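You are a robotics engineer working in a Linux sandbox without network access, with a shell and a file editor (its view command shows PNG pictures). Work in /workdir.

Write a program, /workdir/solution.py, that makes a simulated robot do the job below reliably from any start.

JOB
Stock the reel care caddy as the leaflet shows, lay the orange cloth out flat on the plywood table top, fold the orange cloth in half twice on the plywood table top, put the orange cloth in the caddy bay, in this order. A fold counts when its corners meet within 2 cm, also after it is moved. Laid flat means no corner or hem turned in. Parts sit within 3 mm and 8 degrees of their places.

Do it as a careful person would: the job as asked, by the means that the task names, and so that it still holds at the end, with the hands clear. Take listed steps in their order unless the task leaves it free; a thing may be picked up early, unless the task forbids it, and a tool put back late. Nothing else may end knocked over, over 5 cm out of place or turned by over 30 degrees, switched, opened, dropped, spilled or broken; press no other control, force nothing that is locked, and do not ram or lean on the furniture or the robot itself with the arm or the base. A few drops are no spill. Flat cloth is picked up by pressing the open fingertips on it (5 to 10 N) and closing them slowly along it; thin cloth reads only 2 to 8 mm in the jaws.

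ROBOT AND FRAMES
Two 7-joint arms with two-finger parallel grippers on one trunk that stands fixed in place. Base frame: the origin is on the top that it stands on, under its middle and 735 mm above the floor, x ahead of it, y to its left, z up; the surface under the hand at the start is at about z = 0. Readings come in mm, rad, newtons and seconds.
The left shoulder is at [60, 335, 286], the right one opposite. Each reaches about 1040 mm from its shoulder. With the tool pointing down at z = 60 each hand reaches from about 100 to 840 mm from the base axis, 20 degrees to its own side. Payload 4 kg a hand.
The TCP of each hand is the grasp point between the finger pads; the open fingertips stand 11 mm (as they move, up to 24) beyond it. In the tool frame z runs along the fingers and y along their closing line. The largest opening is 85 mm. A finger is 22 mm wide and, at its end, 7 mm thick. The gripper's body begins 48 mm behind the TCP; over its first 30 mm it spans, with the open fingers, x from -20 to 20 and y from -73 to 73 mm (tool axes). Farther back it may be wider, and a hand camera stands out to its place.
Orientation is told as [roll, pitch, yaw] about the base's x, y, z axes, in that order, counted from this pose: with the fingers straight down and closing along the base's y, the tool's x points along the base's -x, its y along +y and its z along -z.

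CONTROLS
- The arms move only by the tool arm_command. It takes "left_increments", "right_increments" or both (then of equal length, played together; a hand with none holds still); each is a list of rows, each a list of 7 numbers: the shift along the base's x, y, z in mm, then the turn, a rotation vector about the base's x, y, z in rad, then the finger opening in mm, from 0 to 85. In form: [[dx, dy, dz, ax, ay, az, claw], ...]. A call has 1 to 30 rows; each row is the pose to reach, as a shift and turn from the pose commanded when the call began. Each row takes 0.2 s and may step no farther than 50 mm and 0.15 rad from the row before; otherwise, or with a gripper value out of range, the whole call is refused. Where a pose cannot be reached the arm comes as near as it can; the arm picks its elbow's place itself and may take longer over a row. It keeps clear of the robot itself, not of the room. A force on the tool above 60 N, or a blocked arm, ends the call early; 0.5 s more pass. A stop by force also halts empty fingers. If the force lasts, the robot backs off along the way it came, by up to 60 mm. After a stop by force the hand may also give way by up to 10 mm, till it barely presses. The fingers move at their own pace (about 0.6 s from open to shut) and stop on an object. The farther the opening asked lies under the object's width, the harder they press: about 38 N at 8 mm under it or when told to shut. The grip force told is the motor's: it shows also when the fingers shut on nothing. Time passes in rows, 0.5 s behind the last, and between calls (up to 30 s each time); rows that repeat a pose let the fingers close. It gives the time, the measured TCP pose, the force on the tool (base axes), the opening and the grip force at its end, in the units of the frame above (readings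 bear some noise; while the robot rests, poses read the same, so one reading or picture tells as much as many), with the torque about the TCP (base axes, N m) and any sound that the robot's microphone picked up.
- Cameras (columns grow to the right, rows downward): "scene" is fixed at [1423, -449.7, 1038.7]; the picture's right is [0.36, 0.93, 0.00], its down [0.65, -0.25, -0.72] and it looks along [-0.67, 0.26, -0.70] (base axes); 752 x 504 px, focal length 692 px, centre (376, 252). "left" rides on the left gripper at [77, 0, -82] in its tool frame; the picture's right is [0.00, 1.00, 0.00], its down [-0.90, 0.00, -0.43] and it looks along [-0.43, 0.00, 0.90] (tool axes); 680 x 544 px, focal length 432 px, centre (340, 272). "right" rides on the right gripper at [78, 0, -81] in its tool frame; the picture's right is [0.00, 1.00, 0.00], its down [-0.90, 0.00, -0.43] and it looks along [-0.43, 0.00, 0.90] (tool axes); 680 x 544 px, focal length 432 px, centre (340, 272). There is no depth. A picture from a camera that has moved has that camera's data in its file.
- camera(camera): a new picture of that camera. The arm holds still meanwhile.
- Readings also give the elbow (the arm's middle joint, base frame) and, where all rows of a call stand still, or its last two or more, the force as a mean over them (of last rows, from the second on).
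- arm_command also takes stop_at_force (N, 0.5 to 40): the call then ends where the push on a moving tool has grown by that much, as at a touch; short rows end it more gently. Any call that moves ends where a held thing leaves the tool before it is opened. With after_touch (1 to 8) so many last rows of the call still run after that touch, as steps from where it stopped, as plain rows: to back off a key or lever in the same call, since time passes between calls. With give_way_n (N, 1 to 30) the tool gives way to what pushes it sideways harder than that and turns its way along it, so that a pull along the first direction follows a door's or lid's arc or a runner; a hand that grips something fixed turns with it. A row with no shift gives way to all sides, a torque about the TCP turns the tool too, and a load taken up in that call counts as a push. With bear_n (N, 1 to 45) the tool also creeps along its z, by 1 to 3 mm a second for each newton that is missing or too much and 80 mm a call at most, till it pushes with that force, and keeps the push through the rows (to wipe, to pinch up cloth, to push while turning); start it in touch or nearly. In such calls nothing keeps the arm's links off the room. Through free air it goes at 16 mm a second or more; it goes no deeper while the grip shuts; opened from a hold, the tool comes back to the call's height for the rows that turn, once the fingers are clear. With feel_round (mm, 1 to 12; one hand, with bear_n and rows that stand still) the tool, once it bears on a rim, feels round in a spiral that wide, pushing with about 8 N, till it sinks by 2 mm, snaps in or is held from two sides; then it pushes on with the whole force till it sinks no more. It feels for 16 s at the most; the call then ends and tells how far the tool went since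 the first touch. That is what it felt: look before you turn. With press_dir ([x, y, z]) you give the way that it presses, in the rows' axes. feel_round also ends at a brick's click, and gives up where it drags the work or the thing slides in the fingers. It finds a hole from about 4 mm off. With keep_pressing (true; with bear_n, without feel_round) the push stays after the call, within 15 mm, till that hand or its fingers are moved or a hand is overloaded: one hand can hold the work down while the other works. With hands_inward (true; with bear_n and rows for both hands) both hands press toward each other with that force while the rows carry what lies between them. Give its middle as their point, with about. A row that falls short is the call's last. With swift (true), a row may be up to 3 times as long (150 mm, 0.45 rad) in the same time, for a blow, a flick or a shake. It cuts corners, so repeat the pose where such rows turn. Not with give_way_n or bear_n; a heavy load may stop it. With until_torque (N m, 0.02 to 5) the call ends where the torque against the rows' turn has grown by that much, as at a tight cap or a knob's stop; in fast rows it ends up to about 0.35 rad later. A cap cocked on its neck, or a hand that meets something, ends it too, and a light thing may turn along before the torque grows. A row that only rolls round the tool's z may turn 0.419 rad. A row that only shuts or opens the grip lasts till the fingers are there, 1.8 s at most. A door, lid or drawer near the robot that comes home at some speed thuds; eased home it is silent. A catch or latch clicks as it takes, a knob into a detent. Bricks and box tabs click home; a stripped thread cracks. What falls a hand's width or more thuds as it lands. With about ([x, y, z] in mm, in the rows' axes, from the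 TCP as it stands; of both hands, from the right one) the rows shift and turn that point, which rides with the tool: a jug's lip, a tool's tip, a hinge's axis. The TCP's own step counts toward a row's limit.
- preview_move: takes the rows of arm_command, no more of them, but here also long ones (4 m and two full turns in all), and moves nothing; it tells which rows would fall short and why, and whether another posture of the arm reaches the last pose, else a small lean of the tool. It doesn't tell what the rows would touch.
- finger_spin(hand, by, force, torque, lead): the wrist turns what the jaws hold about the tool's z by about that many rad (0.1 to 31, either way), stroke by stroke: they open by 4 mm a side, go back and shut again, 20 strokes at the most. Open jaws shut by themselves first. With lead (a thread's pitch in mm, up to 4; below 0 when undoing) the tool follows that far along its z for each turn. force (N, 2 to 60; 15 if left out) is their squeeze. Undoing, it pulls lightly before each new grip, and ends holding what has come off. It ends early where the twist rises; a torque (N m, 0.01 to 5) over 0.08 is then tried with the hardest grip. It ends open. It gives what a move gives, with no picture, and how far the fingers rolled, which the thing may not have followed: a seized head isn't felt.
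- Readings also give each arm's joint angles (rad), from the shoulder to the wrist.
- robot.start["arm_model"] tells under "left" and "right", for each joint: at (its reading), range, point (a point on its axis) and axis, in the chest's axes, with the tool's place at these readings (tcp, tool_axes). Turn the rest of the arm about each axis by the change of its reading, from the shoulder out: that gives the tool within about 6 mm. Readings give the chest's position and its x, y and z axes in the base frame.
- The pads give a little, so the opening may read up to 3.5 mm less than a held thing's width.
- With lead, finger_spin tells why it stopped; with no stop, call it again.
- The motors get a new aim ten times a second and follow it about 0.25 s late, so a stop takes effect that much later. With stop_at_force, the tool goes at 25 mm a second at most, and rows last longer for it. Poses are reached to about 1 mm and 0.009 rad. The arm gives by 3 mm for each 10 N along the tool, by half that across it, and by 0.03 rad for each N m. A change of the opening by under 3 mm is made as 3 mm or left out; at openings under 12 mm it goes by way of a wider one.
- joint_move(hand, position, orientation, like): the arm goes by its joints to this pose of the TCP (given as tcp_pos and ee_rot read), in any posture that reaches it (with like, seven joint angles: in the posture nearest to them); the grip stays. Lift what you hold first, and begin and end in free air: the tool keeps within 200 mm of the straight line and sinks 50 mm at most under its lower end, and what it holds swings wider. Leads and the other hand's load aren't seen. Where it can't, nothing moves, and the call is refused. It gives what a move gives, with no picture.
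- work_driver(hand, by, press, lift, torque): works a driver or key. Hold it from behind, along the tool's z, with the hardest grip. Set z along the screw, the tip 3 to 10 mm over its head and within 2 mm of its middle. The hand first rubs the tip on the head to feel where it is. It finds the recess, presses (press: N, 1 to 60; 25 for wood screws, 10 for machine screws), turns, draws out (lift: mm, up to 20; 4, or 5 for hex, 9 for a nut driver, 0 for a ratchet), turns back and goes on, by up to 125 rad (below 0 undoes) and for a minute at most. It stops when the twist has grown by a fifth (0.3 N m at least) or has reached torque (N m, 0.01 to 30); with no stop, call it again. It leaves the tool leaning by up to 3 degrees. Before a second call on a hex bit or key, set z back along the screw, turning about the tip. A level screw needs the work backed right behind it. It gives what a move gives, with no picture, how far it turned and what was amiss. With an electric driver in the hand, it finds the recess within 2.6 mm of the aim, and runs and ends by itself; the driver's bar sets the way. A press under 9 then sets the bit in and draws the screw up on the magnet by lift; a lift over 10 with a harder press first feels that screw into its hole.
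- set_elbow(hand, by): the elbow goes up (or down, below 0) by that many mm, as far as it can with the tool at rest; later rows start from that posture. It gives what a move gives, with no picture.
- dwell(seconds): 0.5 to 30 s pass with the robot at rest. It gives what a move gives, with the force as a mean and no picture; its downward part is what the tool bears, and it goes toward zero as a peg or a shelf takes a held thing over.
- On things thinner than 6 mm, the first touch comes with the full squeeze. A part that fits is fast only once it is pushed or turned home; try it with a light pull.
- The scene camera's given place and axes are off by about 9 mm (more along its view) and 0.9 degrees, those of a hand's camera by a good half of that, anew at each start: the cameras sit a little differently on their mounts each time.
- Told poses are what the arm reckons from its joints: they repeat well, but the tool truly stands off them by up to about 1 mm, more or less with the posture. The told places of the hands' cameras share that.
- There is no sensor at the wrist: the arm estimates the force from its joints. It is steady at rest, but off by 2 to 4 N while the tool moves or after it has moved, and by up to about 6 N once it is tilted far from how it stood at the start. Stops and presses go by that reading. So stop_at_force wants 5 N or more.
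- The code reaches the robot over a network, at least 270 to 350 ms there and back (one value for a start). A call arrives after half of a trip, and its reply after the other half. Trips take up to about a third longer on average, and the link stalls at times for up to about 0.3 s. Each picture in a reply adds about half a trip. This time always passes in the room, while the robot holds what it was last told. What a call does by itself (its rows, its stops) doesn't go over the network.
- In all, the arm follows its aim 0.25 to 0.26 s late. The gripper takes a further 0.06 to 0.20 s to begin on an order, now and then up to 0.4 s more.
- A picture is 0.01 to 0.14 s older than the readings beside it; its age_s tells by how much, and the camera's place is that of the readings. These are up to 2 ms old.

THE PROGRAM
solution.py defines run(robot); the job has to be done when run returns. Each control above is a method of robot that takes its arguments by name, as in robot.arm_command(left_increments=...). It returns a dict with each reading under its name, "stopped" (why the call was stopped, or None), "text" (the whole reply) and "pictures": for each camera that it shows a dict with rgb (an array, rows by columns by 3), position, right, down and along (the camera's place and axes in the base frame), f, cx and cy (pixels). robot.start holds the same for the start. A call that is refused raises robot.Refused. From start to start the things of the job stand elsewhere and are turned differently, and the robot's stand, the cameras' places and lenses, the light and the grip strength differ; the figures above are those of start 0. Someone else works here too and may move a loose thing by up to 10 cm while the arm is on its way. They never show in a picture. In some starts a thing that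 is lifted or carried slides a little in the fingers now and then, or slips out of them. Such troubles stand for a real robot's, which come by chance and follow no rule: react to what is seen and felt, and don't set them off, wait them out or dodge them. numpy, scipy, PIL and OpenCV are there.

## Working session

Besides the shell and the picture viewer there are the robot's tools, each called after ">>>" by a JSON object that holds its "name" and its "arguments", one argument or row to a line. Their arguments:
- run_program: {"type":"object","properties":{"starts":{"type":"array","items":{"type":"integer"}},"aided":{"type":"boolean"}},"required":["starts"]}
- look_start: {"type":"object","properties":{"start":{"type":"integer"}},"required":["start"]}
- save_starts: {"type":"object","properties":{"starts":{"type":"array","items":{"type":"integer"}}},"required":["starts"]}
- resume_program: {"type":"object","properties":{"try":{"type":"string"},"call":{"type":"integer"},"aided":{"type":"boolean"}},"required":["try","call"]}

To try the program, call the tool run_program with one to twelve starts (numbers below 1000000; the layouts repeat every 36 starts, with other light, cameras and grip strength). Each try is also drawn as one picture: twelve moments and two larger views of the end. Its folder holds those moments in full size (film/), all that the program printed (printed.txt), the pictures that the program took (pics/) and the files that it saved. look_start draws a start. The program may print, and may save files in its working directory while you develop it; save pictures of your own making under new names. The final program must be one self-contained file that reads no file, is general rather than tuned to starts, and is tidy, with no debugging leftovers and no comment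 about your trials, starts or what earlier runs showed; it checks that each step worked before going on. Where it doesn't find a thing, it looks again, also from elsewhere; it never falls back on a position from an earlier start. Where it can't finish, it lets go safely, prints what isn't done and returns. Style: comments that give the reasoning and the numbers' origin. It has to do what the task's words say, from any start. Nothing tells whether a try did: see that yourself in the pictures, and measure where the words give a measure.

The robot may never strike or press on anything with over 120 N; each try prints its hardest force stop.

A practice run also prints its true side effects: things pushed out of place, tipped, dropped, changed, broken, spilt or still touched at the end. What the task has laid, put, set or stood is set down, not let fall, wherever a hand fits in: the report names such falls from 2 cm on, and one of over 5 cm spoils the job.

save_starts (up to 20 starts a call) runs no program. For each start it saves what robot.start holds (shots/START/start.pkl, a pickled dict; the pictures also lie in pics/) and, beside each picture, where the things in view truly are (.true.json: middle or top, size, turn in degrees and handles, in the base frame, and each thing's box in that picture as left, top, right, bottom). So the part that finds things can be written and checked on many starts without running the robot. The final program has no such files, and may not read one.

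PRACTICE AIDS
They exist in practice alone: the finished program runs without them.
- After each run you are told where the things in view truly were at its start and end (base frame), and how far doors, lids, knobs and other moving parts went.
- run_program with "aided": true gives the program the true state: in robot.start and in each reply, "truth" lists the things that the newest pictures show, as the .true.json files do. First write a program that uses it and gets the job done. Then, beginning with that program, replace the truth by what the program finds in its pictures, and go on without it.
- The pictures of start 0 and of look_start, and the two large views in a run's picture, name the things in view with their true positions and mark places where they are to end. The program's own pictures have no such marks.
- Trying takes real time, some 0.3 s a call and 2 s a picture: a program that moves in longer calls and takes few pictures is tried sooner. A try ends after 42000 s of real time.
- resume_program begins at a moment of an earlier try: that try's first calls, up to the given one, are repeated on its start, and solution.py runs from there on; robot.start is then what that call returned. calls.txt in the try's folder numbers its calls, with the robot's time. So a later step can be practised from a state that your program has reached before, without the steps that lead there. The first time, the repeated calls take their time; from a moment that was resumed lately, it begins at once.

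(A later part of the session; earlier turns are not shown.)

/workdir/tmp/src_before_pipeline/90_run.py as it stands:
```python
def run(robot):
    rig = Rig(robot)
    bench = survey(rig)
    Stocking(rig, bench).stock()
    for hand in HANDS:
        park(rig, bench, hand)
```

```bash
cd /workdir; cat src/82_spread.py src/85_fold.py src/90_run.py; cat dev/x8.py dev/hook.py dev/build.sh
```

```text
# ----------------------------------------------------------------- spreading the cloth

PATIENCE = 2400.0       # seconds after which no new attempt is begun


class Spreading(Handling):
    """Lays the cloth out flat, where it can be taken up for the first fold."""

    def __init__(self, rig, bench):
        super().__init__(rig, bench)
        self.flipped = False  # whether the last spread has turned it over
        self.chance = np.random.default_rng(0)   # so that a choice that fails isn't repeated

        def next_pinch(hems):
            return least_cost([pair for hem in hems for pair in hem_pinches(bench, hem)], 5)

        # Turning it over leaves the held hem doubled, so it must be taken by the opposite one next.
        self.lanes = {False: Lanes(bench, SPREAD, lambda quad: next_pinch(each_hem(quad)) / 2),
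                      True: Lanes(bench, SPREAD, lambda quad: next_pinch(each_hem(quad)[2:3]))}

    def stretch(self, hold):
        """Move the hands apart till the cloth between them is taut."""
        rig, along, widest = self.rig, toward(hold.heading), 1.3 * SIDE
        for _ in range(8):
            hold.span = widest
            rig.move({hand: [pose] for hand, pose in hold.poses(hold.middle, hold.heading, 0).items()},
                     22, stop_at_force=6)
            hold.span = dist(*(fingertip(rig.pose(hand)) for hand in HANDS))
            pull = (rig.force("left") - rig.force("right")) @ along / 2
            if pull > 2.5 or hold.span > widest - 5 or not all(map(self.holding, HANDS)):
                break
        hold.span -= 4 + 2 * max(pull, 0)   # the arms give by about 1 mm a newton each

    def lay(self, hold, way, lane):
        """Follow the way that Hold.way_to gave, or its end; its last five places are the lane."""
        self.carry(hold, way[:-4])
        self.rig.wait(0.5)   # till it hangs still
        self.carry(hold, way[-4:-2] if self.flipped else way[-4:], 18)
        self.spot, self.held = laid_quad(lane, SPREAD).mean(0), lane

    def staleness(self, a, b):
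        """What speaks against these tips because the cloth has just hung from them."""
        if self.held is None:
            return 0
        near = sum((tip.point - self.held.middle) @ self.held.trail < 70 for tip in (a, b))
        return 0.8 * near if self.flipped else 0.4 * (near == 2)

    def spread_plans(self, outline, flip):
        """Ways to hang the cloth from two tips, best first: neighbouring true corners are best.
        It is to be laid with its other face up if flip."""
        pairs, plans = [], []
        for a, b in itertools.combinations(outline.corners(), 2):
            apart = dist(a.point, b.point) / SIDE
            merit = a.score + b.score + 0.7 * min(apart, 1) - 8 * max(apart - 1.03, 0)
            pairs += [(self.chance.normal(0, 0.07) + self.staleness(a, b) * (not flip) - merit, a, b)] * (apart > 0.4)
        for flaw, a, b in cheapest(pairs):
            if flaw + 0.15 > least_cost(plans, np.inf):
                break
            ends = [corner_spots(outline, a, b.point, PINCH_INSET), corner_spots(outline, b, a.point, PINCH_INSET)]
            for cost, poses in pinch_pairs(self.bench, ends, 2):
                hold = Hold(poses)
                hold.span, body = max(hold.span - PINCH, 200), (outline.centre - hold.middle) / 80

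                def over(lane):
                    return np.clip(hold.turns_over(body, lane), -1, 1)

                extra, lane, way = self.lanes[flip].best(hold, lambda lane: 8 * abs(over(lane) - (2 * flip - 1)))
                if lane:
                    plans.append((flaw + 0.1 * cost + 0.05 * extra, poses, lane, way, over(lane) > 0.5))
        return cheapest(plans)

    def spread(self, outline, flip):
        """Hang the cloth from two pinches, stretch it and lay it down."""
        plans = self.spread_plans(outline, flip)
        if not plans:
            self.drag(outline)
            return
        _, poses, lane, way, flipped = plans[0]
        hold = self.pinch(poses)
        if hold is None:
            return
        easiest = min(range(2, len(way) - 4), key=lambda k: max(
            dist(way[k][0], shoulder) for shoulder in SHOULDER.values()))
        self.carry(hold, way[:easiest + 1])
        if all(map(self.holding, HANDS)):
            self.stretch(hold)
        self.flipped = flipped
        self.lay(hold, way[easiest:], lane)
        if flipped:
            self.let_slip(hold, lane)
        else:
            self.smooth_out(HANDS)

    def let_slip(self, hold, lane):
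        """Let go of a hem that is bent back over the cloth, so that it falls forward."""
        rig, variant = self.rig, self.chance.integers(2) ^ int(self.rig.read["clock"]) % 2
        print("NOTE slip", variant)
        stations = [hold.poses(lane.middle + lane.trail * back + UP * up, hold.heading, 0)
                    for back, up in (((30, 45), (30, 45), (30, 45), (15, 60), (15, 110)) if variant else
                                     ((45, 30), (35, 26), (20, 20), (-10, 14), (-10, 90)))]
        rig.move({hand: [changed(poses[hand], opening=opening) for poses, opening in zip(stations, (0, 24, 24, 24, 24))]
                  for hand in HANDS}, 12)

    def drag(self, outline):
        """With one hand, hang the cloth from a tip and lay it where both arms reach it."""
        options = [(cost - 3 * corner.score, hand, pose) for corner in outline.corners() for hand in HANDS
                   for cost, pose in pinch_poses(self.bench, hand, corner_spots(
                       outline, corner, outline.centre, 15))[:2]]
        for _, hand, pose in cheapest(options, 8):
            _, lane, way = self.lanes[False].best(Hold({hand: pose}))
            if lane:
                hold, self.flipped = self.pinch({hand: pose}), False
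                if hold:
                    self.lay(hold, way, lane)
                    self.withdraw([hand], PINCH)
                return
        raise Trouble("the cloth lies where no hand can pinch it")

    def sweep(self, corner, inward, shortfall):
        """Brush a corner that stands up outward with the shut fingertips, and press it flat."""
        rig, options = self.rig, []
        ends = [corner + inward * (2 * shortfall + 30), corner + inward * 9]
        for hand, turned, far, tilt in itertools.product(HANDS, (0, -1, 1), np.arange(0, 1, 0.1), (0, 0.3)):
            lean = outward(hand, corner) * far - inward * tilt
            poses = [touching(at(p, 0), heading(outward(hand, corner)) + turned, lean, 0) for p in ends]
            if all(workable(self.bench, {hand: changed(pose, by=UP * up)}, 8)
                   for pose in poses for up in (0, 40)):
                options.append((far + tilt + 0.1 * abs(turned), hand, poses))
        for _, hand, (first, last) in cheapest(options, 1):
            if self.alone(hand, changed(first, by=40 * UP)):
                rig.go(hand, changed(first, by=6 * UP), changed(last, by=4 * UP), step=12)
                self.bear({hand: (0, -4 * inward)}, 5, 1)
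                rig.go(hand, changed(rig.pose(hand), by=40 * UP))

    def tidy(self, outline):
        """Brush out the corners that are turned in, while that helps; gives the outline then."""
        earlier = np.inf
        while True:
            faults = outline.turned_in()
            total = sum(shortfall + 10 for *_, shortfall in faults or [])
            if not 0 < total < earlier - 6:
                return outline
            for fault in faults:
                self.sweep(*fault)
            outline, earlier = self.look(), total

    def flatten(self, anew):
        """Spread the cloth till it lies flat, at least once if anew; gives its outline then."""
        misses = 0
        while self.rig.read["clock"] < PATIENCE:
            outline = self.look() if anew else self.tidy(self.look())
            if outline.is_flat() and not anew:
                return outline
            # What brushing doesn't turn out is tucked under. A large tuck may fall open as it
            # hangs; a small one keeps its crease, and must be brought to the top.
            faults = outline.turned_in()
            small = bool(faults) and min(shortfall for *_, shortfall in faults) < 22
            misses = 0 if self.flipped else misses + (outline.area > 0.83 * SIDE ** 2)
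            self.spread(outline, not self.flipped and (small or misses > 2))
            anew = False
        raise Trouble("the cloth doesn't come to lie flat")


# ------------------------------------------------------- folding and stowing the cloth

def well_folded(outline, length):
    """Layers that lie apart make the outline larger than the folded cloth, or askew."""
    return np.abs(outline.excess(length, SIDE / 2)).max() < 24


class Folding(Spreading):
    """Folds the flat cloth twice and lays it in the bay."""

    def __init__(self, rig, bench):
        super().__init__(rig, bench)
        self.loose = None     # from the folded cloth's middle toward its loose corners
        for u in (200, 0, 400, -200):
            if bench.edge is None:
                self.view_of(to_base(bench.frame(), (u, -300, 0)), 440)
        if bench.edge is None:
            raise Trouble("the table's edge wasn't found")
        self.places = {folding_over: edge_places(bench, SIDE, folding_over)}
        self.fold_lanes = Lanes(bench, FOLD, lambda quad: least_cost(itertools.islice(free_slides(bench, [
            (cost, end, place) for end in each_hem(quad)[1::2]
            for cost, place in self.places[folding_over][::2]]), 1), 15))

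    def first_fold(self, outline):
        """Lift the cloth by its middle line, so that its halves hang face to face, and lay it
        down so. Gives the outline of the folded cloth, or None."""
        bench, rig = self.bench, self.rig
        for _ in range(4):
            quad = outline.quad()
            plan = fold_plan(bench, self.fold_lanes, quad)
            if plan:
                break
            if not self.slide([(cost, *hems) for cost, place in fold_places(bench, self.fold_lanes, quad)
                               for hems in zip(each_hem(quad), each_hem(place))]):
                break
            outline = self.look()
            if not outline.is_flat():
                break
        hold = plan and self.pinch(plan[0], RidgeHold)
        if not hold:
            return None
        _, lane, way = plan
        # A corner that curls the wrong way may be tucked under at first; the drag bends it back.
        for rise in (way[:-4], way[-2:-6:-1]):
            self.carry(hold, rise, 25)
            rig.wait(0.5)   # till it hangs still
            self.carry(hold, way[-4:], 18)
        self.withdraw(HANDS, 14, -32 * lane.trail)
        self.spot, self.held = laid_quad(lane, FOLD).mean(0), lane
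        self.loose, self.flipped = lane.trail, False
        outline = self.look(400)
        return outline if well_folded(outline, SIDE) else None

    def to_the_edge(self, quads, then, jut):
        """Slide the cloth till the first hem of one of these quads juts over the table's edge.
        Gives its quad then and the plan to take it there, or None."""
        bench, length = self.bench, length_of(quads[0])
        for _ in range(5):
            jobs = [(cost, quad, target) for quad in quads
                    for cost, target in at_the_edge(bench, self.places[then], jut)]
            # Where no hand can turn it all the way, it is first drawn nearer.
            slid = self.slide(jobs) or self.slide([(cost, quad, quad + (target - quad).mean(0) / 2)
                                                   for cost, quad, target in jobs])
            if slid is None:
                break
            self.loose = turn(slid[1]) @ self.loose
            quad = hem_first(self.look(360).quad(), axis_of(slid[0]))
            axis = axis_of(quad)
            quad[:2] -= axis * max(length - length_of(quad) - 3, 0)   # what hangs down doesn't show
            quads = [quad]
            if abs(bench.overhang(quad[:2]).mean() - jut) < 3 and axis @ bench.edge[1] > np.cos(0.12):
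                # The loose corners stray least if the hand is a little nearer to them.
                plan = clamp_plan(bench, quad, 13 * np.sign(np.cross(axis, UP) @ self.loose), then)
                if plan:
                    return quad, *plan[1:]
        return None

    def by_the_faces(self, quads, then, thickness):
        """Take a hem between the pads at the table's edge and lay it as then plans it. All its
        layers are held if the jaws read that thickness. True if that was done."""
        rig = self.rig
        for jut in (JUT, JUT + 7):
            plan = self.to_the_edge(quads, then, jut)
            if plan is None or not self.alone(plan[1], plan[2][0]):
                break
            quad, hand, take, lay, leave = plan
            rig.go(hand, *take[1:-1])
            if rig.go(hand, take[-1], stop_at_force=10):   # the reckoned force jumps at times
                rig.go(hand, take[-1], stop_at_force=10)
            rig.go(hand, *(changed(rig.pose(hand), opening=opening) for opening in (34, 20, 0, 0)))
            if rig.width(hand) > thickness:
                self.follow({hand: lay[:-5]}, 18)
                rig.wait(0.5)   # till it hangs still
                self.follow({hand: lay[-5:]}, 13)
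                rig.go(hand, *leave, step=10)
                return True
            rig.go(hand, take[-1], *take[::-1], step=25)
            quads = [hem_first(self.look(360).quad(), axis_of(quad))]
        return False

    def second_fold(self, outline):
        """Lay one end of the strip on the other. Gives the outline of the folded cloth, or None."""
        end = hem_first(outline.quad(), np.cross(UP, self.loose))
        if not self.by_the_faces([end, np.roll(end, 2, 0)], folding_over, 1.8):
            return None
        self.spot = self.spot + self.bench.edge[1] * SIDE / 4
        outline = self.look(320)
        return outline if well_folded(outline, SIDE / 2) else None

    def stow(self, outline):
        """Carry the cloth by the side where all four layers end, and lay it in the bay."""
        bench, quad = self.bench, hem_first(outline.quad(), -self.loose)
        self.loose = self.loose + bench.edge[1]
        seen = self.view_of(to_base(bench.frame(), (0, 40, 0)), 360)
        if seen:
            bench.follow_caddy(*seen, 0.24)   # the containers hide much of the rack now
        self.places[into_bay] = edge_places(bench, SIDE / 2, into_bay)
        if not self.by_the_faces([quad], into_bay, 3.8):
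            return False
        self.spot = to_base(bench.frame(), at(BAY_MIDDLE, 0))
        outline = self.look(320)
        local = from_base(bench.frame(), outline.border)[:, :2] - BAY_MIDDLE
        return (np.abs(local) < BAY_HALF + 6).all() and well_folded(outline, SIDE / 2)


# ----------------------------------------------------------------------------- the job

STEPS = ["stocking the caddy", "laying the cloth flat", "its first fold", "its second fold",
         "putting it in the bay"]


def put_cloth_away(rig, bench, steps):
    """Spread, fold and stow the cloth; a step that fails its check is begun again from flat."""
    bench.map_room()
    cloth = Folding(rig, bench)
    for attempt in itertools.count():
        steps[:] = STEPS[1:]
        done = cloth.flatten(attempt % 3 == 2)   # it may lie flat where it can't be folded
        for step in (cloth.first_fold, cloth.second_fold, cloth.stow):
            del steps[0]
            done = step(done)
            if not done:
                break
        else:
            steps.clear()
            return


def let_go_safely(rig):
    """Lower whatever is still held till it rests, and open the fingers."""
    for hand in HANDS:
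        pose = rig.pose(hand)
        if rig.read[hand + "_grip_force"] > 8 and rig.width(hand) > 1.1:
            rig.feel_down(hand, changed(pose, z=tip_drop(pose) + 4), 6)
            rig.go(hand, changed(rig.pose(hand), opening=min(rig.width(hand) + 20, WIDE)))


def run(robot):
    rig, steps = Rig(robot), list(STEPS)
    try:
        bench = survey(rig)
        Stocking(rig, bench).stock()
        put_cloth_away(rig, bench, steps)
        travel_both(rig, bench, {hand: parking(hand) for hand in HANDS})
    except Exception as trouble:   # whatever it was, the hands must end empty and clear
        print(f"Not done: {', '.join(steps)} ({trouble})")
        let_go_safely(rig)
        unwind_both(rig)
import json
def ev(kind, **k):
    print('EV', json.dumps(dict(kind=kind, n=PROXY.n, t=round(RIG.read['clock']), **k), default=lambda x: np.round(x, 2).tolist()))
def cloth_now():
    t = PROXY.truth.get('orange cloth') or {}
    return dict(own=t.get('own_corners'), open=t.get('lies_open'), top=t.get('top_z'))
class TimeUp(BaseException): pass
LIMIT = 1000
def wrapm(owner, name, after, before=None):
    f = owner[name] if isinstance(owner, dict) else getattr(owner, name)
    def g(*a, **k):
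        if before: before(*a, **k)
        r = f(*a, **k)
        try: after(r, *a, **k)
        except Exception: traceback.print_exc(file=sys.stdout)
        return r
    owner.__setitem__(name, g) if isinstance(owner, dict) else setattr(owner, name, g)
def in_time(*a, **k):
    if RIG.read['clock'] > LIMIT: raise TimeUp()
_ri = Rig.__init__
def _rinit(self, robot):
    global RIG
    RIG = self; _ri(self, robot)
Rig.__init__ = _rinit
wrapm(Handling, 'look', lambda ol, *a, **k: ev('look', area=ol.area / SIDE ** 2, whole=bool(ol.whole), quad=ol.quad()[:, :2], **cloth_now()))
def _plans(r, self, outline, flip):
    if r: c, poses, lane, way, over = r[0]; print("NOTE spread", round(c, 2), [(fingertip(q)[:2].round(), round(np.degrees(wrap(q[3] - Hold(poses).heading - np.pi / 2, np.pi)))) for q in poses.values()], lane, "over %.1f" % over)
wrapm(Spreading, 'spread_plans', _plans, in_time)
wrapm(Spreading, 'drag', lambda r, *a: print('NOTE drag'))
wrapm(Spreading, 'stretch', lambda r, s, hold: print('NOTE stretch', round(hold.span)))
wrapm(Spreading, 'sweep', lambda r, s, p, inward, short: print("NOTE sweep", p[:2].round(), short))
wrapm(Spreading, 'tidy', lambda r, *a: ev('tidied', says=bool(r.is_flat()), faults=[(f[0][:2], f[2]) for f in r.turned_in() or []], **cloth_now()))
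wrapm(Handling, 'pinch', lambda r, s, poses, *a: print('NOTE pinch', bool(r), [round(RIG.width(h), 1) for h in poses], [q.round(2).tolist() for q in poses.values()]))
wrapm(Handling, 'slide', lambda r, *a: print('NOTE slid', r and (r[0][:, :2].round().tolist(), round(r[1], 2))))
def _carried(r, s, hold, places, step=22.0):
    if isinstance(hold, RidgeHold) and step == 18:
        RIG.robot.camera(camera='scene'); ev('landed', lane=[*places[-1][0][:2], places[-1][1]], w=[RIG.width(h) for h in HANDS], **cloth_now())
wrapm(Handling, 'carry', _carried)
def _follow(s, ways, step):
    if len(ways) == 1 and step == 18: print('NOTE clamped', RIG.width(next(iter(ways))))
wrapm(Handling, 'follow', lambda *a: None, _follow)
wrapm(Spreading, 'spread', lambda r, s, ol, flip: print('NOTE laid', flip, s.flipped))
wrapm(Folding, 'to_the_edge', lambda r, s, *a: print('NOTE edge', r and (s.bench.overhang(r[0][:2]), r[1], r[2][-1], r[3][-1]), s.bench.edge))
wrapm(Folding, 'by_the_faces', lambda r, *a: print('NOTE faces', r))
wrapm(globals(), 'well_folded', lambda r, ol, L: ev('folded', ok=bool(r), L=L, excess=ol.excess(L, SIDE / 2), area=ol.area / SIDE ** 2, **cloth_now()))
wrapm(Folding, 'first_fold', lambda r, *a: ev('fold1', ok=bool(r)))
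wrapm(Folding, 'second_fold', lambda r, *a: ev('fold2', ok=bool(r)))
wrapm(Folding, 'stow', lambda r, *a: ev('stowed', ok=bool(r), **cloth_now()))
wrapm(Bench, 'follow_caddy', lambda r, *a: print('follow_caddy', r))
def dev_run(robot):
    rig, steps = Rig(robot), list(STEPS); bench = survey(rig); ev('surveyed')
    try: Stocking(rig, bench).stock(); ev('stocked')
    except Exception: traceback.print_exc(file=sys.stdout); ev('stockfail'); let_go_safely(rig)
    save_state(rig, bench)
    try: put_cloth_away(rig, bench, steps); ev('done')
    except TimeUp: ev('timeup')
    finally: save_state(rig, bench, 'state_end.pkl')
    travel_both(rig, bench, {hand: parking(hand) for hand in HANDS})


# ======================= dev harness
import sys, os, time, pickle, traceback
np.set_printoptions(precision=2, suppress=True, linewidth=200)
class _Proxy:
    def __init__(s, robot):
        s.r, s.start, s.Refused, s.n, s.np, s.t0 = robot, robot.start, robot.Refused, 0, 0, time.time(); s.truth = {}
        s.keep(robot.start)
    def keep(s, rep):
        for t in rep.get('truth') or []: s.truth[t['name']] = t
    def __getattr__(s, name):
        f = getattr(s.r, name)
        def call(**kw):
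            s.n += 1
            try: rep = f(**kw)
            except s.Refused as e:
                print('  #REFUSED', name, e); s.n -= 1; raise
            s.keep(rep)
            if name == 'camera':
                cam = kw['camera']; s.last = rep['pictures'][cam]; pic = dict(s.last); s.np += 1
                pic['truth'] = rep.get('truth'); pic['cam'] = cam; pic['read'] = {k: v for k, v in rep.items() if k not in ('pictures', 'truth')}
                pic['rgb'] = cv2.imencode('.jpg', np.ascontiguousarray(pic['rgb']), [1, 97, cv2.IMWRITE_JPEG_SAMPLING_FACTOR, 0x111111])[1]
                pickle.dump(pic, open('c%03d.pkl' % s.n, 'wb')); print('  #%d picture %s' % (s.n, cam))
            elif name != 'preview_move':
                hands = [h for h in HANDS if h + '_increments' in kw or kw.get('hand') == h] or []
                opts = {k: v for k, v in kw.items() if 'increments' not in k and k not in ('hand', 'position', 'orientation', 'like')}
                o = '  #%d %.0fs/%.0fr %s %s' % (s.n, rep.get('clock', 0), time.time() - s.t0, name if name != 'arm_command' else '', opts or '')
                for h in hands:
                    o += ' | %s %s F%s w%.1f g%.0f q3,5,6,7 %s ez%d' % (h[0], np.round(rep[h + '_tcp_pos'], 1), np.round(rep[h + '_force']).astype(int), rep[h + '_gripper_width'], rep[h + '_grip_force'], np.round(np.array(rep[h + '_joint angles'])[[2, 4, 5, 6]], 1), rep[h + '_elbow'][2])
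                if rep.get('stopped'): o += ' STOP: ' + rep['stopped'][:110]
                for l in rep.get('text', '').split('\n'):
                    if any(w in l.lower() for w in ('sound', 'heard', 'thud', 'short', 'felt', 'note')): o += ' TXT: ' + l[:160]
                print(o)
            return rep
        return call
_run = run
def run(robot):
    global PROXY
    out = sys.stdout; sys.stdout = open('log.txt', 'w', buffering=1); PROXY = _Proxy(robot)
    try: (dev_run if 'dev_run' in globals() else _run)(PROXY)
    except Exception:
        traceback.print_exc(file=sys.stdout); print(traceback.format_exc()[-300:], file=out)
    sys.stdout = out
def save_state(rig, bench, name='state.pkl'):
    pickle.dump(dict(mount=rig.mount, bench=vars(bench)), open(name, 'wb'))
def load_state(rig, path):
    d = pickle.load(open(path, 'rb')); rig.mount = d['mount']; bench = Bench(); vars(bench).update(d['bench']); return bench
_survey = survey
def survey(rig):
    bench = _survey(rig); save_state(rig, bench)
    print('survey', bench.caddy, bench.leaflet, rig.mount)
    return bench
def _show(x):
    if isinstance(x, Sighting): return 'S(%s %s %.2f)' % (np.round(x.foot, 1), np.round(x.axis, 2), x.score)
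    if isinstance(x, Part): return x.name
    if isinstance(x, (float, np.floating)): return '%.2f' % x
    if isinstance(x, (tuple, list)): return '(' + ', '.join(map(_show, x[:6])) + ')'
    if isinstance(x, np.ndarray): return str(np.round(x, 2)) if x.size < 13 else 'arr'
    if isinstance(x, (str, int, bool, np.bool_, type(None))): return str(x)
    return '.'
def trace(owner, name, args=True):
    f = owner[name] if isinstance(owner, dict) else getattr(owner, name)
    def g(*a, **k):
        t = time.process_time(); r = f(*a, **k)
        print('%s(%s) -> %s [%.1fs]' % (name, ', '.join(x for x in map(_show, a) if x not in ('.', 'arr')) if args else '', _show(r), time.process_time() - t)); return r
    owner.__setitem__(name, g) if isinstance(owner, dict) else setattr(owner, name, g)
for _n in ('find_in_grip', 'fit_freely', 'find_standing', 'find_lying', 'in_its_hole'): trace(globals(), _n)
for _n in ('take', 'insert', 'stand_at'): trace(Stocking, _n)
_fr = fit_rack
def fit_rack(view, pose, free_height=False):
    r = _fr(view, pose, free_height); print('fit_rack %.2f' % r[0], np.round((r[1] - pose) * [1, 1, 100], 2)); return r
#!/bin/bash
# build.sh [dev experiment file]: without 'final', the dev harness is appended
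cd /workdir
if [ "$1" == final ]; then cat src/*.py > solution.py; else cat src/*.py dev/hook.py $@ > solution.py; fi
python3 -c "import solution" && rm -rf __pycache__ && wc -l solution.py
```

```bash
cd /workdir; cat src/50_bench.py
```

```text
# --------------------------------------------------------------------------- the bench

# The hand as balls in the tool frame (x, y, z, radius): knuckles, body, camera, wrist.
HAND_BALLS = np.array([[0, 0, -8, 16], [0, 38, -50, 28], [0, -38, -50, 28], [-12, 0, -100, 45],
                       [75, 0, -97, 32], [55, 22, -152, 35], [55, -22, -152, 35],
                       [0, 0, -160, 48], [0, 0, -230, 52], [0, 0, -310, 66]], float)
UPPER_ARM, FOREARM = 421.0, 314.0
LEAFLET_HEIGHT, LEAFLET_SLOPE = 265.0, np.radians(60)
TALLEST = 95.0          # top of the tallest container in the caddy
WALLS = np.array([at(-CADDY_HALF, 0), at(CADDY_HALF, RACK_Z)])
RACK = np.array([[HOLE_U[0] - 20, HOLE_V - 20, 0], [HOLE_U[-1] + 8, HOLE_V + 20, TALLEST]])
CELL = 5.0
BEND = 1.93             # of the wrist; its joint allows 2.04
TWIST = 2.65            # of the camera from the far side; the last joint allows 3.05


def forearm_of(hand, wrist):
    """From the wrist to the elbow, with the elbow up."""
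    span, along = min(dist(wrist, SHOULDER[hand]), LONGEST), unit(wrist - SHOULDER[hand])
    back = (span ** 2 + FOREARM ** 2 - UPPER_ARM ** 2) / (2 * span)
    return unit(UP - along * along[2]) * np.sqrt(max(FOREARM ** 2 - back ** 2, 0)) - along * back


def wrist_bend(hand, pose):
    return np.arccos(np.clip(-unit(forearm_of(hand, wrist_of(pose))) @ axes_of(pose)[:, 2], -1, 1))


def twist(hand, pose):
    return abs(wrap(pose[3] - heading(outward(hand, pose))))


def can_take(hand, pose):
    """Whether the pose is in reach, with the last two joints well off their stops."""
    wrist = wrist_of(pose)
    return bool(SHORTEST <= dist(wrist, SHOULDER[hand]) <= LONGEST + 1
                and np.hypot(*(wrist - SHOULDER[hand])[:2]) > 160
                and np.hypot(*wrist[:2]) > 150                         # off the trunk
                and wrist_bend(hand, pose) < BEND and twist(hand, pose) < TWIST)


def overlook(hand, spot, height, short=0.13):
    """A pose whose camera sees the spot from that height, as nearly from above as it can."""
    way = outward(hand, at(spot, 0))
    for back in sorted(range(-200, 600, 20), key=lambda b: abs(b - height / 10)):
        # Aiming short by that angle puts the spot in the half of the picture free of fingers.
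        pose = pose_at((0, 0, 0), heading(way), way * (CAMERA_PITCH + np.arctan2(back, height) - short))
        pose[:3] = at(spot, height) - back * way - axes_of(pose) @ CAMERA
        wrist = wrist_of(pose)
        # Not over the first joint, nor with the wrist straight: the elbow would swing aside.
        if (SHORTEST + 15 < dist(wrist, SHOULDER[hand]) <= LONGEST and (wrist - SHOULDER[hand]) @ way > 160
                and wrist_bend(hand, pose) > 0.4):
            return pose
    return None


def arm_balls(hand, pose):
    """Centres and radii of balls that enclose the hand and the forearm, out to the elbow."""
    centres = pose[:3] + HAND_BALLS[:, :3] @ axes_of(pose).T
    forearm = centres[-1] + np.outer([0.25, 0.5, 0.75, 1], forearm_of(hand, centres[-1]))
    return np.vstack([centres, forearm]), np.append(HAND_BALLS[:, 3], [55.0] * 4)


def gap_between(poses):
    """The least distance between the two arms at these poses."""
    def whole_arm(hand):
        centres, radii = arm_balls(hand, poses[hand])
        upper = centres[-1] + np.outer([0.2, 0.4, 0.6, 0.8, 1], SHOULDER[hand] - centres[-1])
        return np.vstack([centres, upper]), np.append(radii, [65.0] * 5)

    (a, ra), (b, rb) = map(whole_arm, HANDS)
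    return (np.linalg.norm(a[:, None] - b, axis=2) - ra[:, None] - rb).min()


def outside_box(points, low, high):
    return np.linalg.norm(np.maximum(np.maximum(low - points, points - high), 0), axis=-1)


class Bench:
    """What the pictures have shown of the table: caddy, leaflet and the free top."""

    def __init__(self):
        self.caddy = {}       # by hand: each arm's reckoning is about 1 mm off the other's
        self.white = {}       # by hand: the labels' colour in that camera
        self.cells = grid((500, -100), (750, 850), CELL, 0)
        self.top = np.zeros(self.cells.shape[:2], bool)
        self.room = None      # distance of each cell from the border of the free top
        self.leaflet = None   # its two ends in u and its foot in v
        self.edge = None      # a point on the table's edge in front of the bay, and the way in

    def frame(self):
        return np.mean(list(self.caddy.values()), 0)

    def add_view(self, hand, view):
        """Plywood and cloth are warmer than the labels; the floor and the leaflet are not."""
        pixels = view.project(self.cells)
        tones = cv2.GaussianBlur(view.sample(view.tones(self.white[hand]), pixels), (0, 0), 1)
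        warm = (tones[..., 0] + tones[..., 1] > 0.13) & (tones[..., 2] > -1.3) & view.sees(pixels)
        warm = cv2.morphologyEx(warm.astype(np.uint8), cv2.MORPH_OPEN, np.ones((5, 5), np.uint8))
        labels = cv2.connectedComponents(warm, connectivity=4)[1]
        self.top |= (labels == np.bincount(labels[warm > 0], minlength=1).argmax()) & (warm > 0)
        self.map_room()
        self.find_edge(hand, view)

    def map_room(self):
        local = from_base(self.frame(), self.cells)[..., :2]
        caddy = (np.abs(local) < CADDY_HALF).all(-1)
        free = binary_fill_holes(self.top | caddy) & ~caddy
        self.room = CELL * (distance_transform_edt(free) - distance_transform_edt(~free))
        # The leaflet is what covers the top behind the rack; its ends are sought from outside.
        def first_covered(u, v):
            line = np.column_stack(np.broadcast_arrays(u, v, 0))
            return line[(self.room_at(to_base(self.frame(), line)) < 0).argmax()]

        foot = min(first_covered(u, np.arange(150, 400, CELL))[1] for u in (-80, -40, 0, 40))
        ends = [first_covered(side * np.arange(400, 0, -CELL), foot + 60)[0] for side in (-1, 1)]
        self.leaflet = (*ends, foot - 15)   # it may stand a little askew

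    def find_edge(self, hand, view):
        """Fit a line to the table's edge in front of the bay, if the view shows enough of it."""
        rays = to_base(self.frame(), grid((200, -400), (400, 200), 1, 0).transpose(1, 0, 2)[::10])
        pixels = view.project(rays)
        seen, warm = view.sees(pixels), view.sample(view.tones(self.white[hand]), pixels)[..., :2].sum(-1)
        table = warm[seen & (self.room_at(rays) > 20)]
        if len(table) < 1000:
            return
        # The edge is the steepest rise from the floor to the plywood, where no cloth lies on it.
        plywood = np.percentile(table, 20)
        rise = gaussian_filter1d(np.minimum(warm, plywood), 2, axis=1, order=1)
        rise *= ~maximum_filter1d(~seen | (warm > plywood + 0.4), 25, axis=1)
        marks = rays[np.arange(len(rays)), rise.argmax(1)][rise.max(1) > 0.02]
        lines = [np.abs(np.cross(marks - a, unit(b - a))[:, 2]) < 1.5
                 for a, b in itertools.combinations(marks[::2], 2)]
        if lines and max(map(np.sum, lines)) > 14:
            middle, along, _ = fit_line(marks[max(lines, key=np.sum)])
            if along @ toward(self.frame()[2]) > 0.8:
                self.edge = middle, np.cross(UP, along)

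    def overhang(self, points):
        return (self.edge[0] - points) @ self.edge[1]

    def shift_caddy(self, hand, pose):
        change = pose - self.caddy[hand]
        self.caddy = {hand: old + change for hand, old in self.caddy.items()}

    def check_caddy(self, hand, view):
        """Correct the caddy's pose by a few mm from a close view; False if it isn't there."""
        share, pose, _ = fit_rack(view, self.caddy[hand])
        if share > 0.1:
            self.shift_caddy(hand, pose)
        return share > 0.1

    def follow_caddy(self, hand, view, least=0.4):
        """Find the caddy anew in a view from above: it stands loose, and someone may move it."""
        for half, spread in ((180, 0.05), (300, 0.6)):
            share, pose, _ = refind_rack(view, self.caddy[hand], half, spread)
            if share > least:
                self.shift_caddy(hand, pose)
                self.map_room()
                return True
        return False

    def room_at(self, points):
        """How far these points lie inside the free top; below zero outside it."""
        index = (np.asarray(points)[..., 1::-1] - self.cells[0, 0, 1::-1]) / CELL
        room = map_coordinates(self.room, index.reshape(-1, 2).T, order=1, mode="nearest")
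        return room.reshape(index.shape[:-1])

    def cloth_room(self, points):
        """The same for the cloth, which also keeps off the robot's feet."""
        feet = [np.linalg.norm((points - foot)[..., :2], axis=-1) for foot in SHOULDER.values()]
        return np.minimum.reduce([self.room_at(points), points[..., 0] - 120, *np.subtract(feet, 130)])

    def sliding_room(self, points):
        """The same for cloth that may jut over the front edge."""
        return self.cloth_room(points + np.maximum(self.overhang(points) + 90, 0)[..., None] * self.edge[1])

    def over_tall_things(self, points):
        """Whether cloth that hangs at these points would brush the rack or the leaflet."""
        local = from_base(self.frame(), points) * [1, 1, 0]
        first, last, foot = self.leaflet
        return min(outside_box(local, *box).min()
                   for box in (RACK, ([first, foot, 0], [last, foot + 250, 0]))) < 10

    def clearance(self, hand, pose, tallest_in_bay=0.0):
        """How far the arm keeps off the caddy, what stands in it and the leaflet."""
        centres, radii = arm_balls(hand, pose)
        local = from_base(self.frame(), centres)
        u, v, z = local.T
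        first, last, foot = self.leaflet or (-400, 400, CADDY_HALF[1])
        face = (foot - v) * np.sin(LEAFLET_SLOPE) + z * np.cos(LEAFLET_SLOPE)
        aside = np.maximum(first - u, u - last)
        front = np.maximum(face, z - LEAFLET_HEIGHT)
        leaflet = np.where((aside > 0) & (front > 0), np.hypot(aside, front),
                           np.maximum(aside, front))
        walls = outside_box(local, WALLS[0], at(WALLS[1], max(RACK_Z, tallest_in_bay)))
        return (np.minimum.reduce([leaflet, walls, outside_box(local, *RACK)]) - radii).min()


def route(bench, hand, start, goal, lowest):
    """Up, across and down to the goal, crossing no lower than lowest and clear of the bench."""
    for z in np.arange(lowest, 451, 30):
        ends = [reaching(hand, changed(pose, z=max(pose[2], z))) for pose in (start, goal)]
        ends[0][3] = ends[1][3] + wrap(ends[0][3] - ends[1][3])
        if all(bench.clearance(hand, pose, TALLEST) > 15 for pose in np.linspace(*ends, 12)[1:-1]):
            break
    return [changed(ends[0], opening=start[6]), ends[1], goal]


def travel(rig, bench, hand, goal, lowest=130.0):
    return rig.go(hand, *route(bench, hand, rig.pose(hand), goal, lowest))


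def travel_both(rig, bench, goals, afresh=False):
    """Bring both empty hands to their goals: at once, in turn, or with one parked meanwhile."""
    def ways(plan):
        now = {hand: rig.pose(hand) for hand in HANDS}
        for stage in plan:
            yield {hand: unwound(hand, [now[hand], *(route(bench, hand, now[hand], stage[hand], 130)
                                                     if hand in stage else [now[hand]] * 3)])
                   for hand in HANDS}
            now.update(stage)

    def gap(plan):
        return min(gap_between({hand: way[k] + t * (way[k + 1] - way[k]) for hand, way in stage.items()})
                   for stage in ways(plan) for k in range(3) for t in (0.2, 0.4, 0.6, 0.8))

    for hand in HANDS:   # all plans count on raised elbows
        rig.raise_elbow(hand, arm_balls(hand, rig.pose(hand))[0][-1, 2])
    in_turn = [[{hand: goals[hand]} for hand in order] for order in (HANDS, HANDS[::-1])]
    plans = [[goals], *in_turn, *([{hand: parking(hand) for hand in plan[1]}, *plan] for plan in in_turn)]
    for stage in list(ways(next((plan for plan in plans if gap(plan) > 5), max(plans[1:], key=gap)))):
        moving = {hand: way[1:] for hand, way in stage.items() if np.ptp(way, axis=0).max() > 0.01}
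        if moving:
            rig.move(moving)
    if all(dist(rig.pose(hand)[:3], goals[hand][:3]) < 10 for hand in HANDS):
        return True
    if afresh:
        return False
    unwind_both(rig)   # a joint has met its stop, or one arm the other
    return travel_both(rig, bench, goals, True)


def unwind_both(rig):
    rig.move({hand: [reaching(hand, changed(rig.pose(hand), z=450))] for hand in HANDS})
    for hand in HANDS * 2:
        if dist(rig.pose(hand)[:3], parking(hand)[:3]) > 20 or abs(rig.read[hand + "_joint angles"][2]) > 0.6:
            rig.unwind(hand)


def park(rig, bench, hand):
    if dist(rig.pose(hand)[:3], parking(hand)[:3]) > 20:
        travel(rig, bench, hand, parking(hand))


def above(hand, p, turned=0.0):
    """Fingers down over the point, the camera turned by so much from the far side."""
    return reaching(hand, pose_at(p, heading(outward(hand, p)) + turned))


def find_caddy(rig, bench, hand):
    """Look over the table, spot by spot, till the rack shows; gives the caddy's rough pose."""
    for spot in ((400, -80), (400, 200), (400, -380), (700, 150), (700, -300)):
        pose = overlook(hand, spot, 560)
        if pose is None:
            continue
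        travel(rig, bench, hand, pose) if bench.caddy else rig.go(hand, pose)
        view = rig.look(hand)
        share, caddy, edges = fit_rack(
            view, find_rack(view, spot, 450, np.radians(np.arange(0, 360, 3)))[1], True)
        if share > 0.45:
            return caddy, (view, edges)
    raise Trouble("the caddy wasn't found")


def calibrate(rig, bench, hand):
    """Find the caddy, and from views of its rack the camera's true mount.

    Turning the hand tells the mount's shift from the caddy's, moving it tells their turns apart.
    """
    caddy, overview = find_caddy(rig, bench, hand)
    sightings = [overview]
    for u, z, turned in ((70, 260, -1.2), (0, 320, 0), (-70, 240, 1.2), (-60, 300, 0.6),
                         (60, 260, -0.6), (0, 250, 0)):
        rig.go(hand, above(hand, to_base(caddy, (u, 60, z)), turned))
        rig.wait(0.5)
        view = rig.look(hand)
        share, _, edges = refind_rack(view, caddy, 180, 0.05, True)
        if share > 0.45:
            sightings.append((view, edges))
        if len(sightings) >= 4:
            pose, mount, misfits = fit_mount(sightings, caddy)
            if max(misfits) < 0.5:   # pixels
                rig.mount[hand], bench.caddy[hand] = mount, pose
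                bench.white[hand] = label_white(overview[0].place(mount), pose)
                bench.add_view(hand, overview[0])
                return
            del sightings[int(np.argmax(misfits))]
    raise Trouble(f"the {hand} camera couldn't be calibrated on the caddy")


def nearer_hand(p):
    return min(HANDS, key=lambda hand: dist(p[:2], SHOULDER[hand][:2]))


def other(hand):
    return HANDS[hand == "left"]


def survey(rig):
    """Calibrate both cameras and map the table round the caddy."""
    bench = Bench()
    unwind_both(rig)
    for hand in HANDS:
        calibrate(rig, bench, hand)
        for u, v in itertools.product((-400, 400), (-170, 170)):
            spot = to_base(bench.caddy[hand], (u, v, 0))
            pose = overlook(hand, spot, 600)
            if spot[0] > 250 and nearer_hand(spot) == hand and pose is not None:
                travel(rig, bench, hand, pose)
                bench.add_view(hand, rig.look(hand))
        park(rig, bench, hand)
    return bench
```

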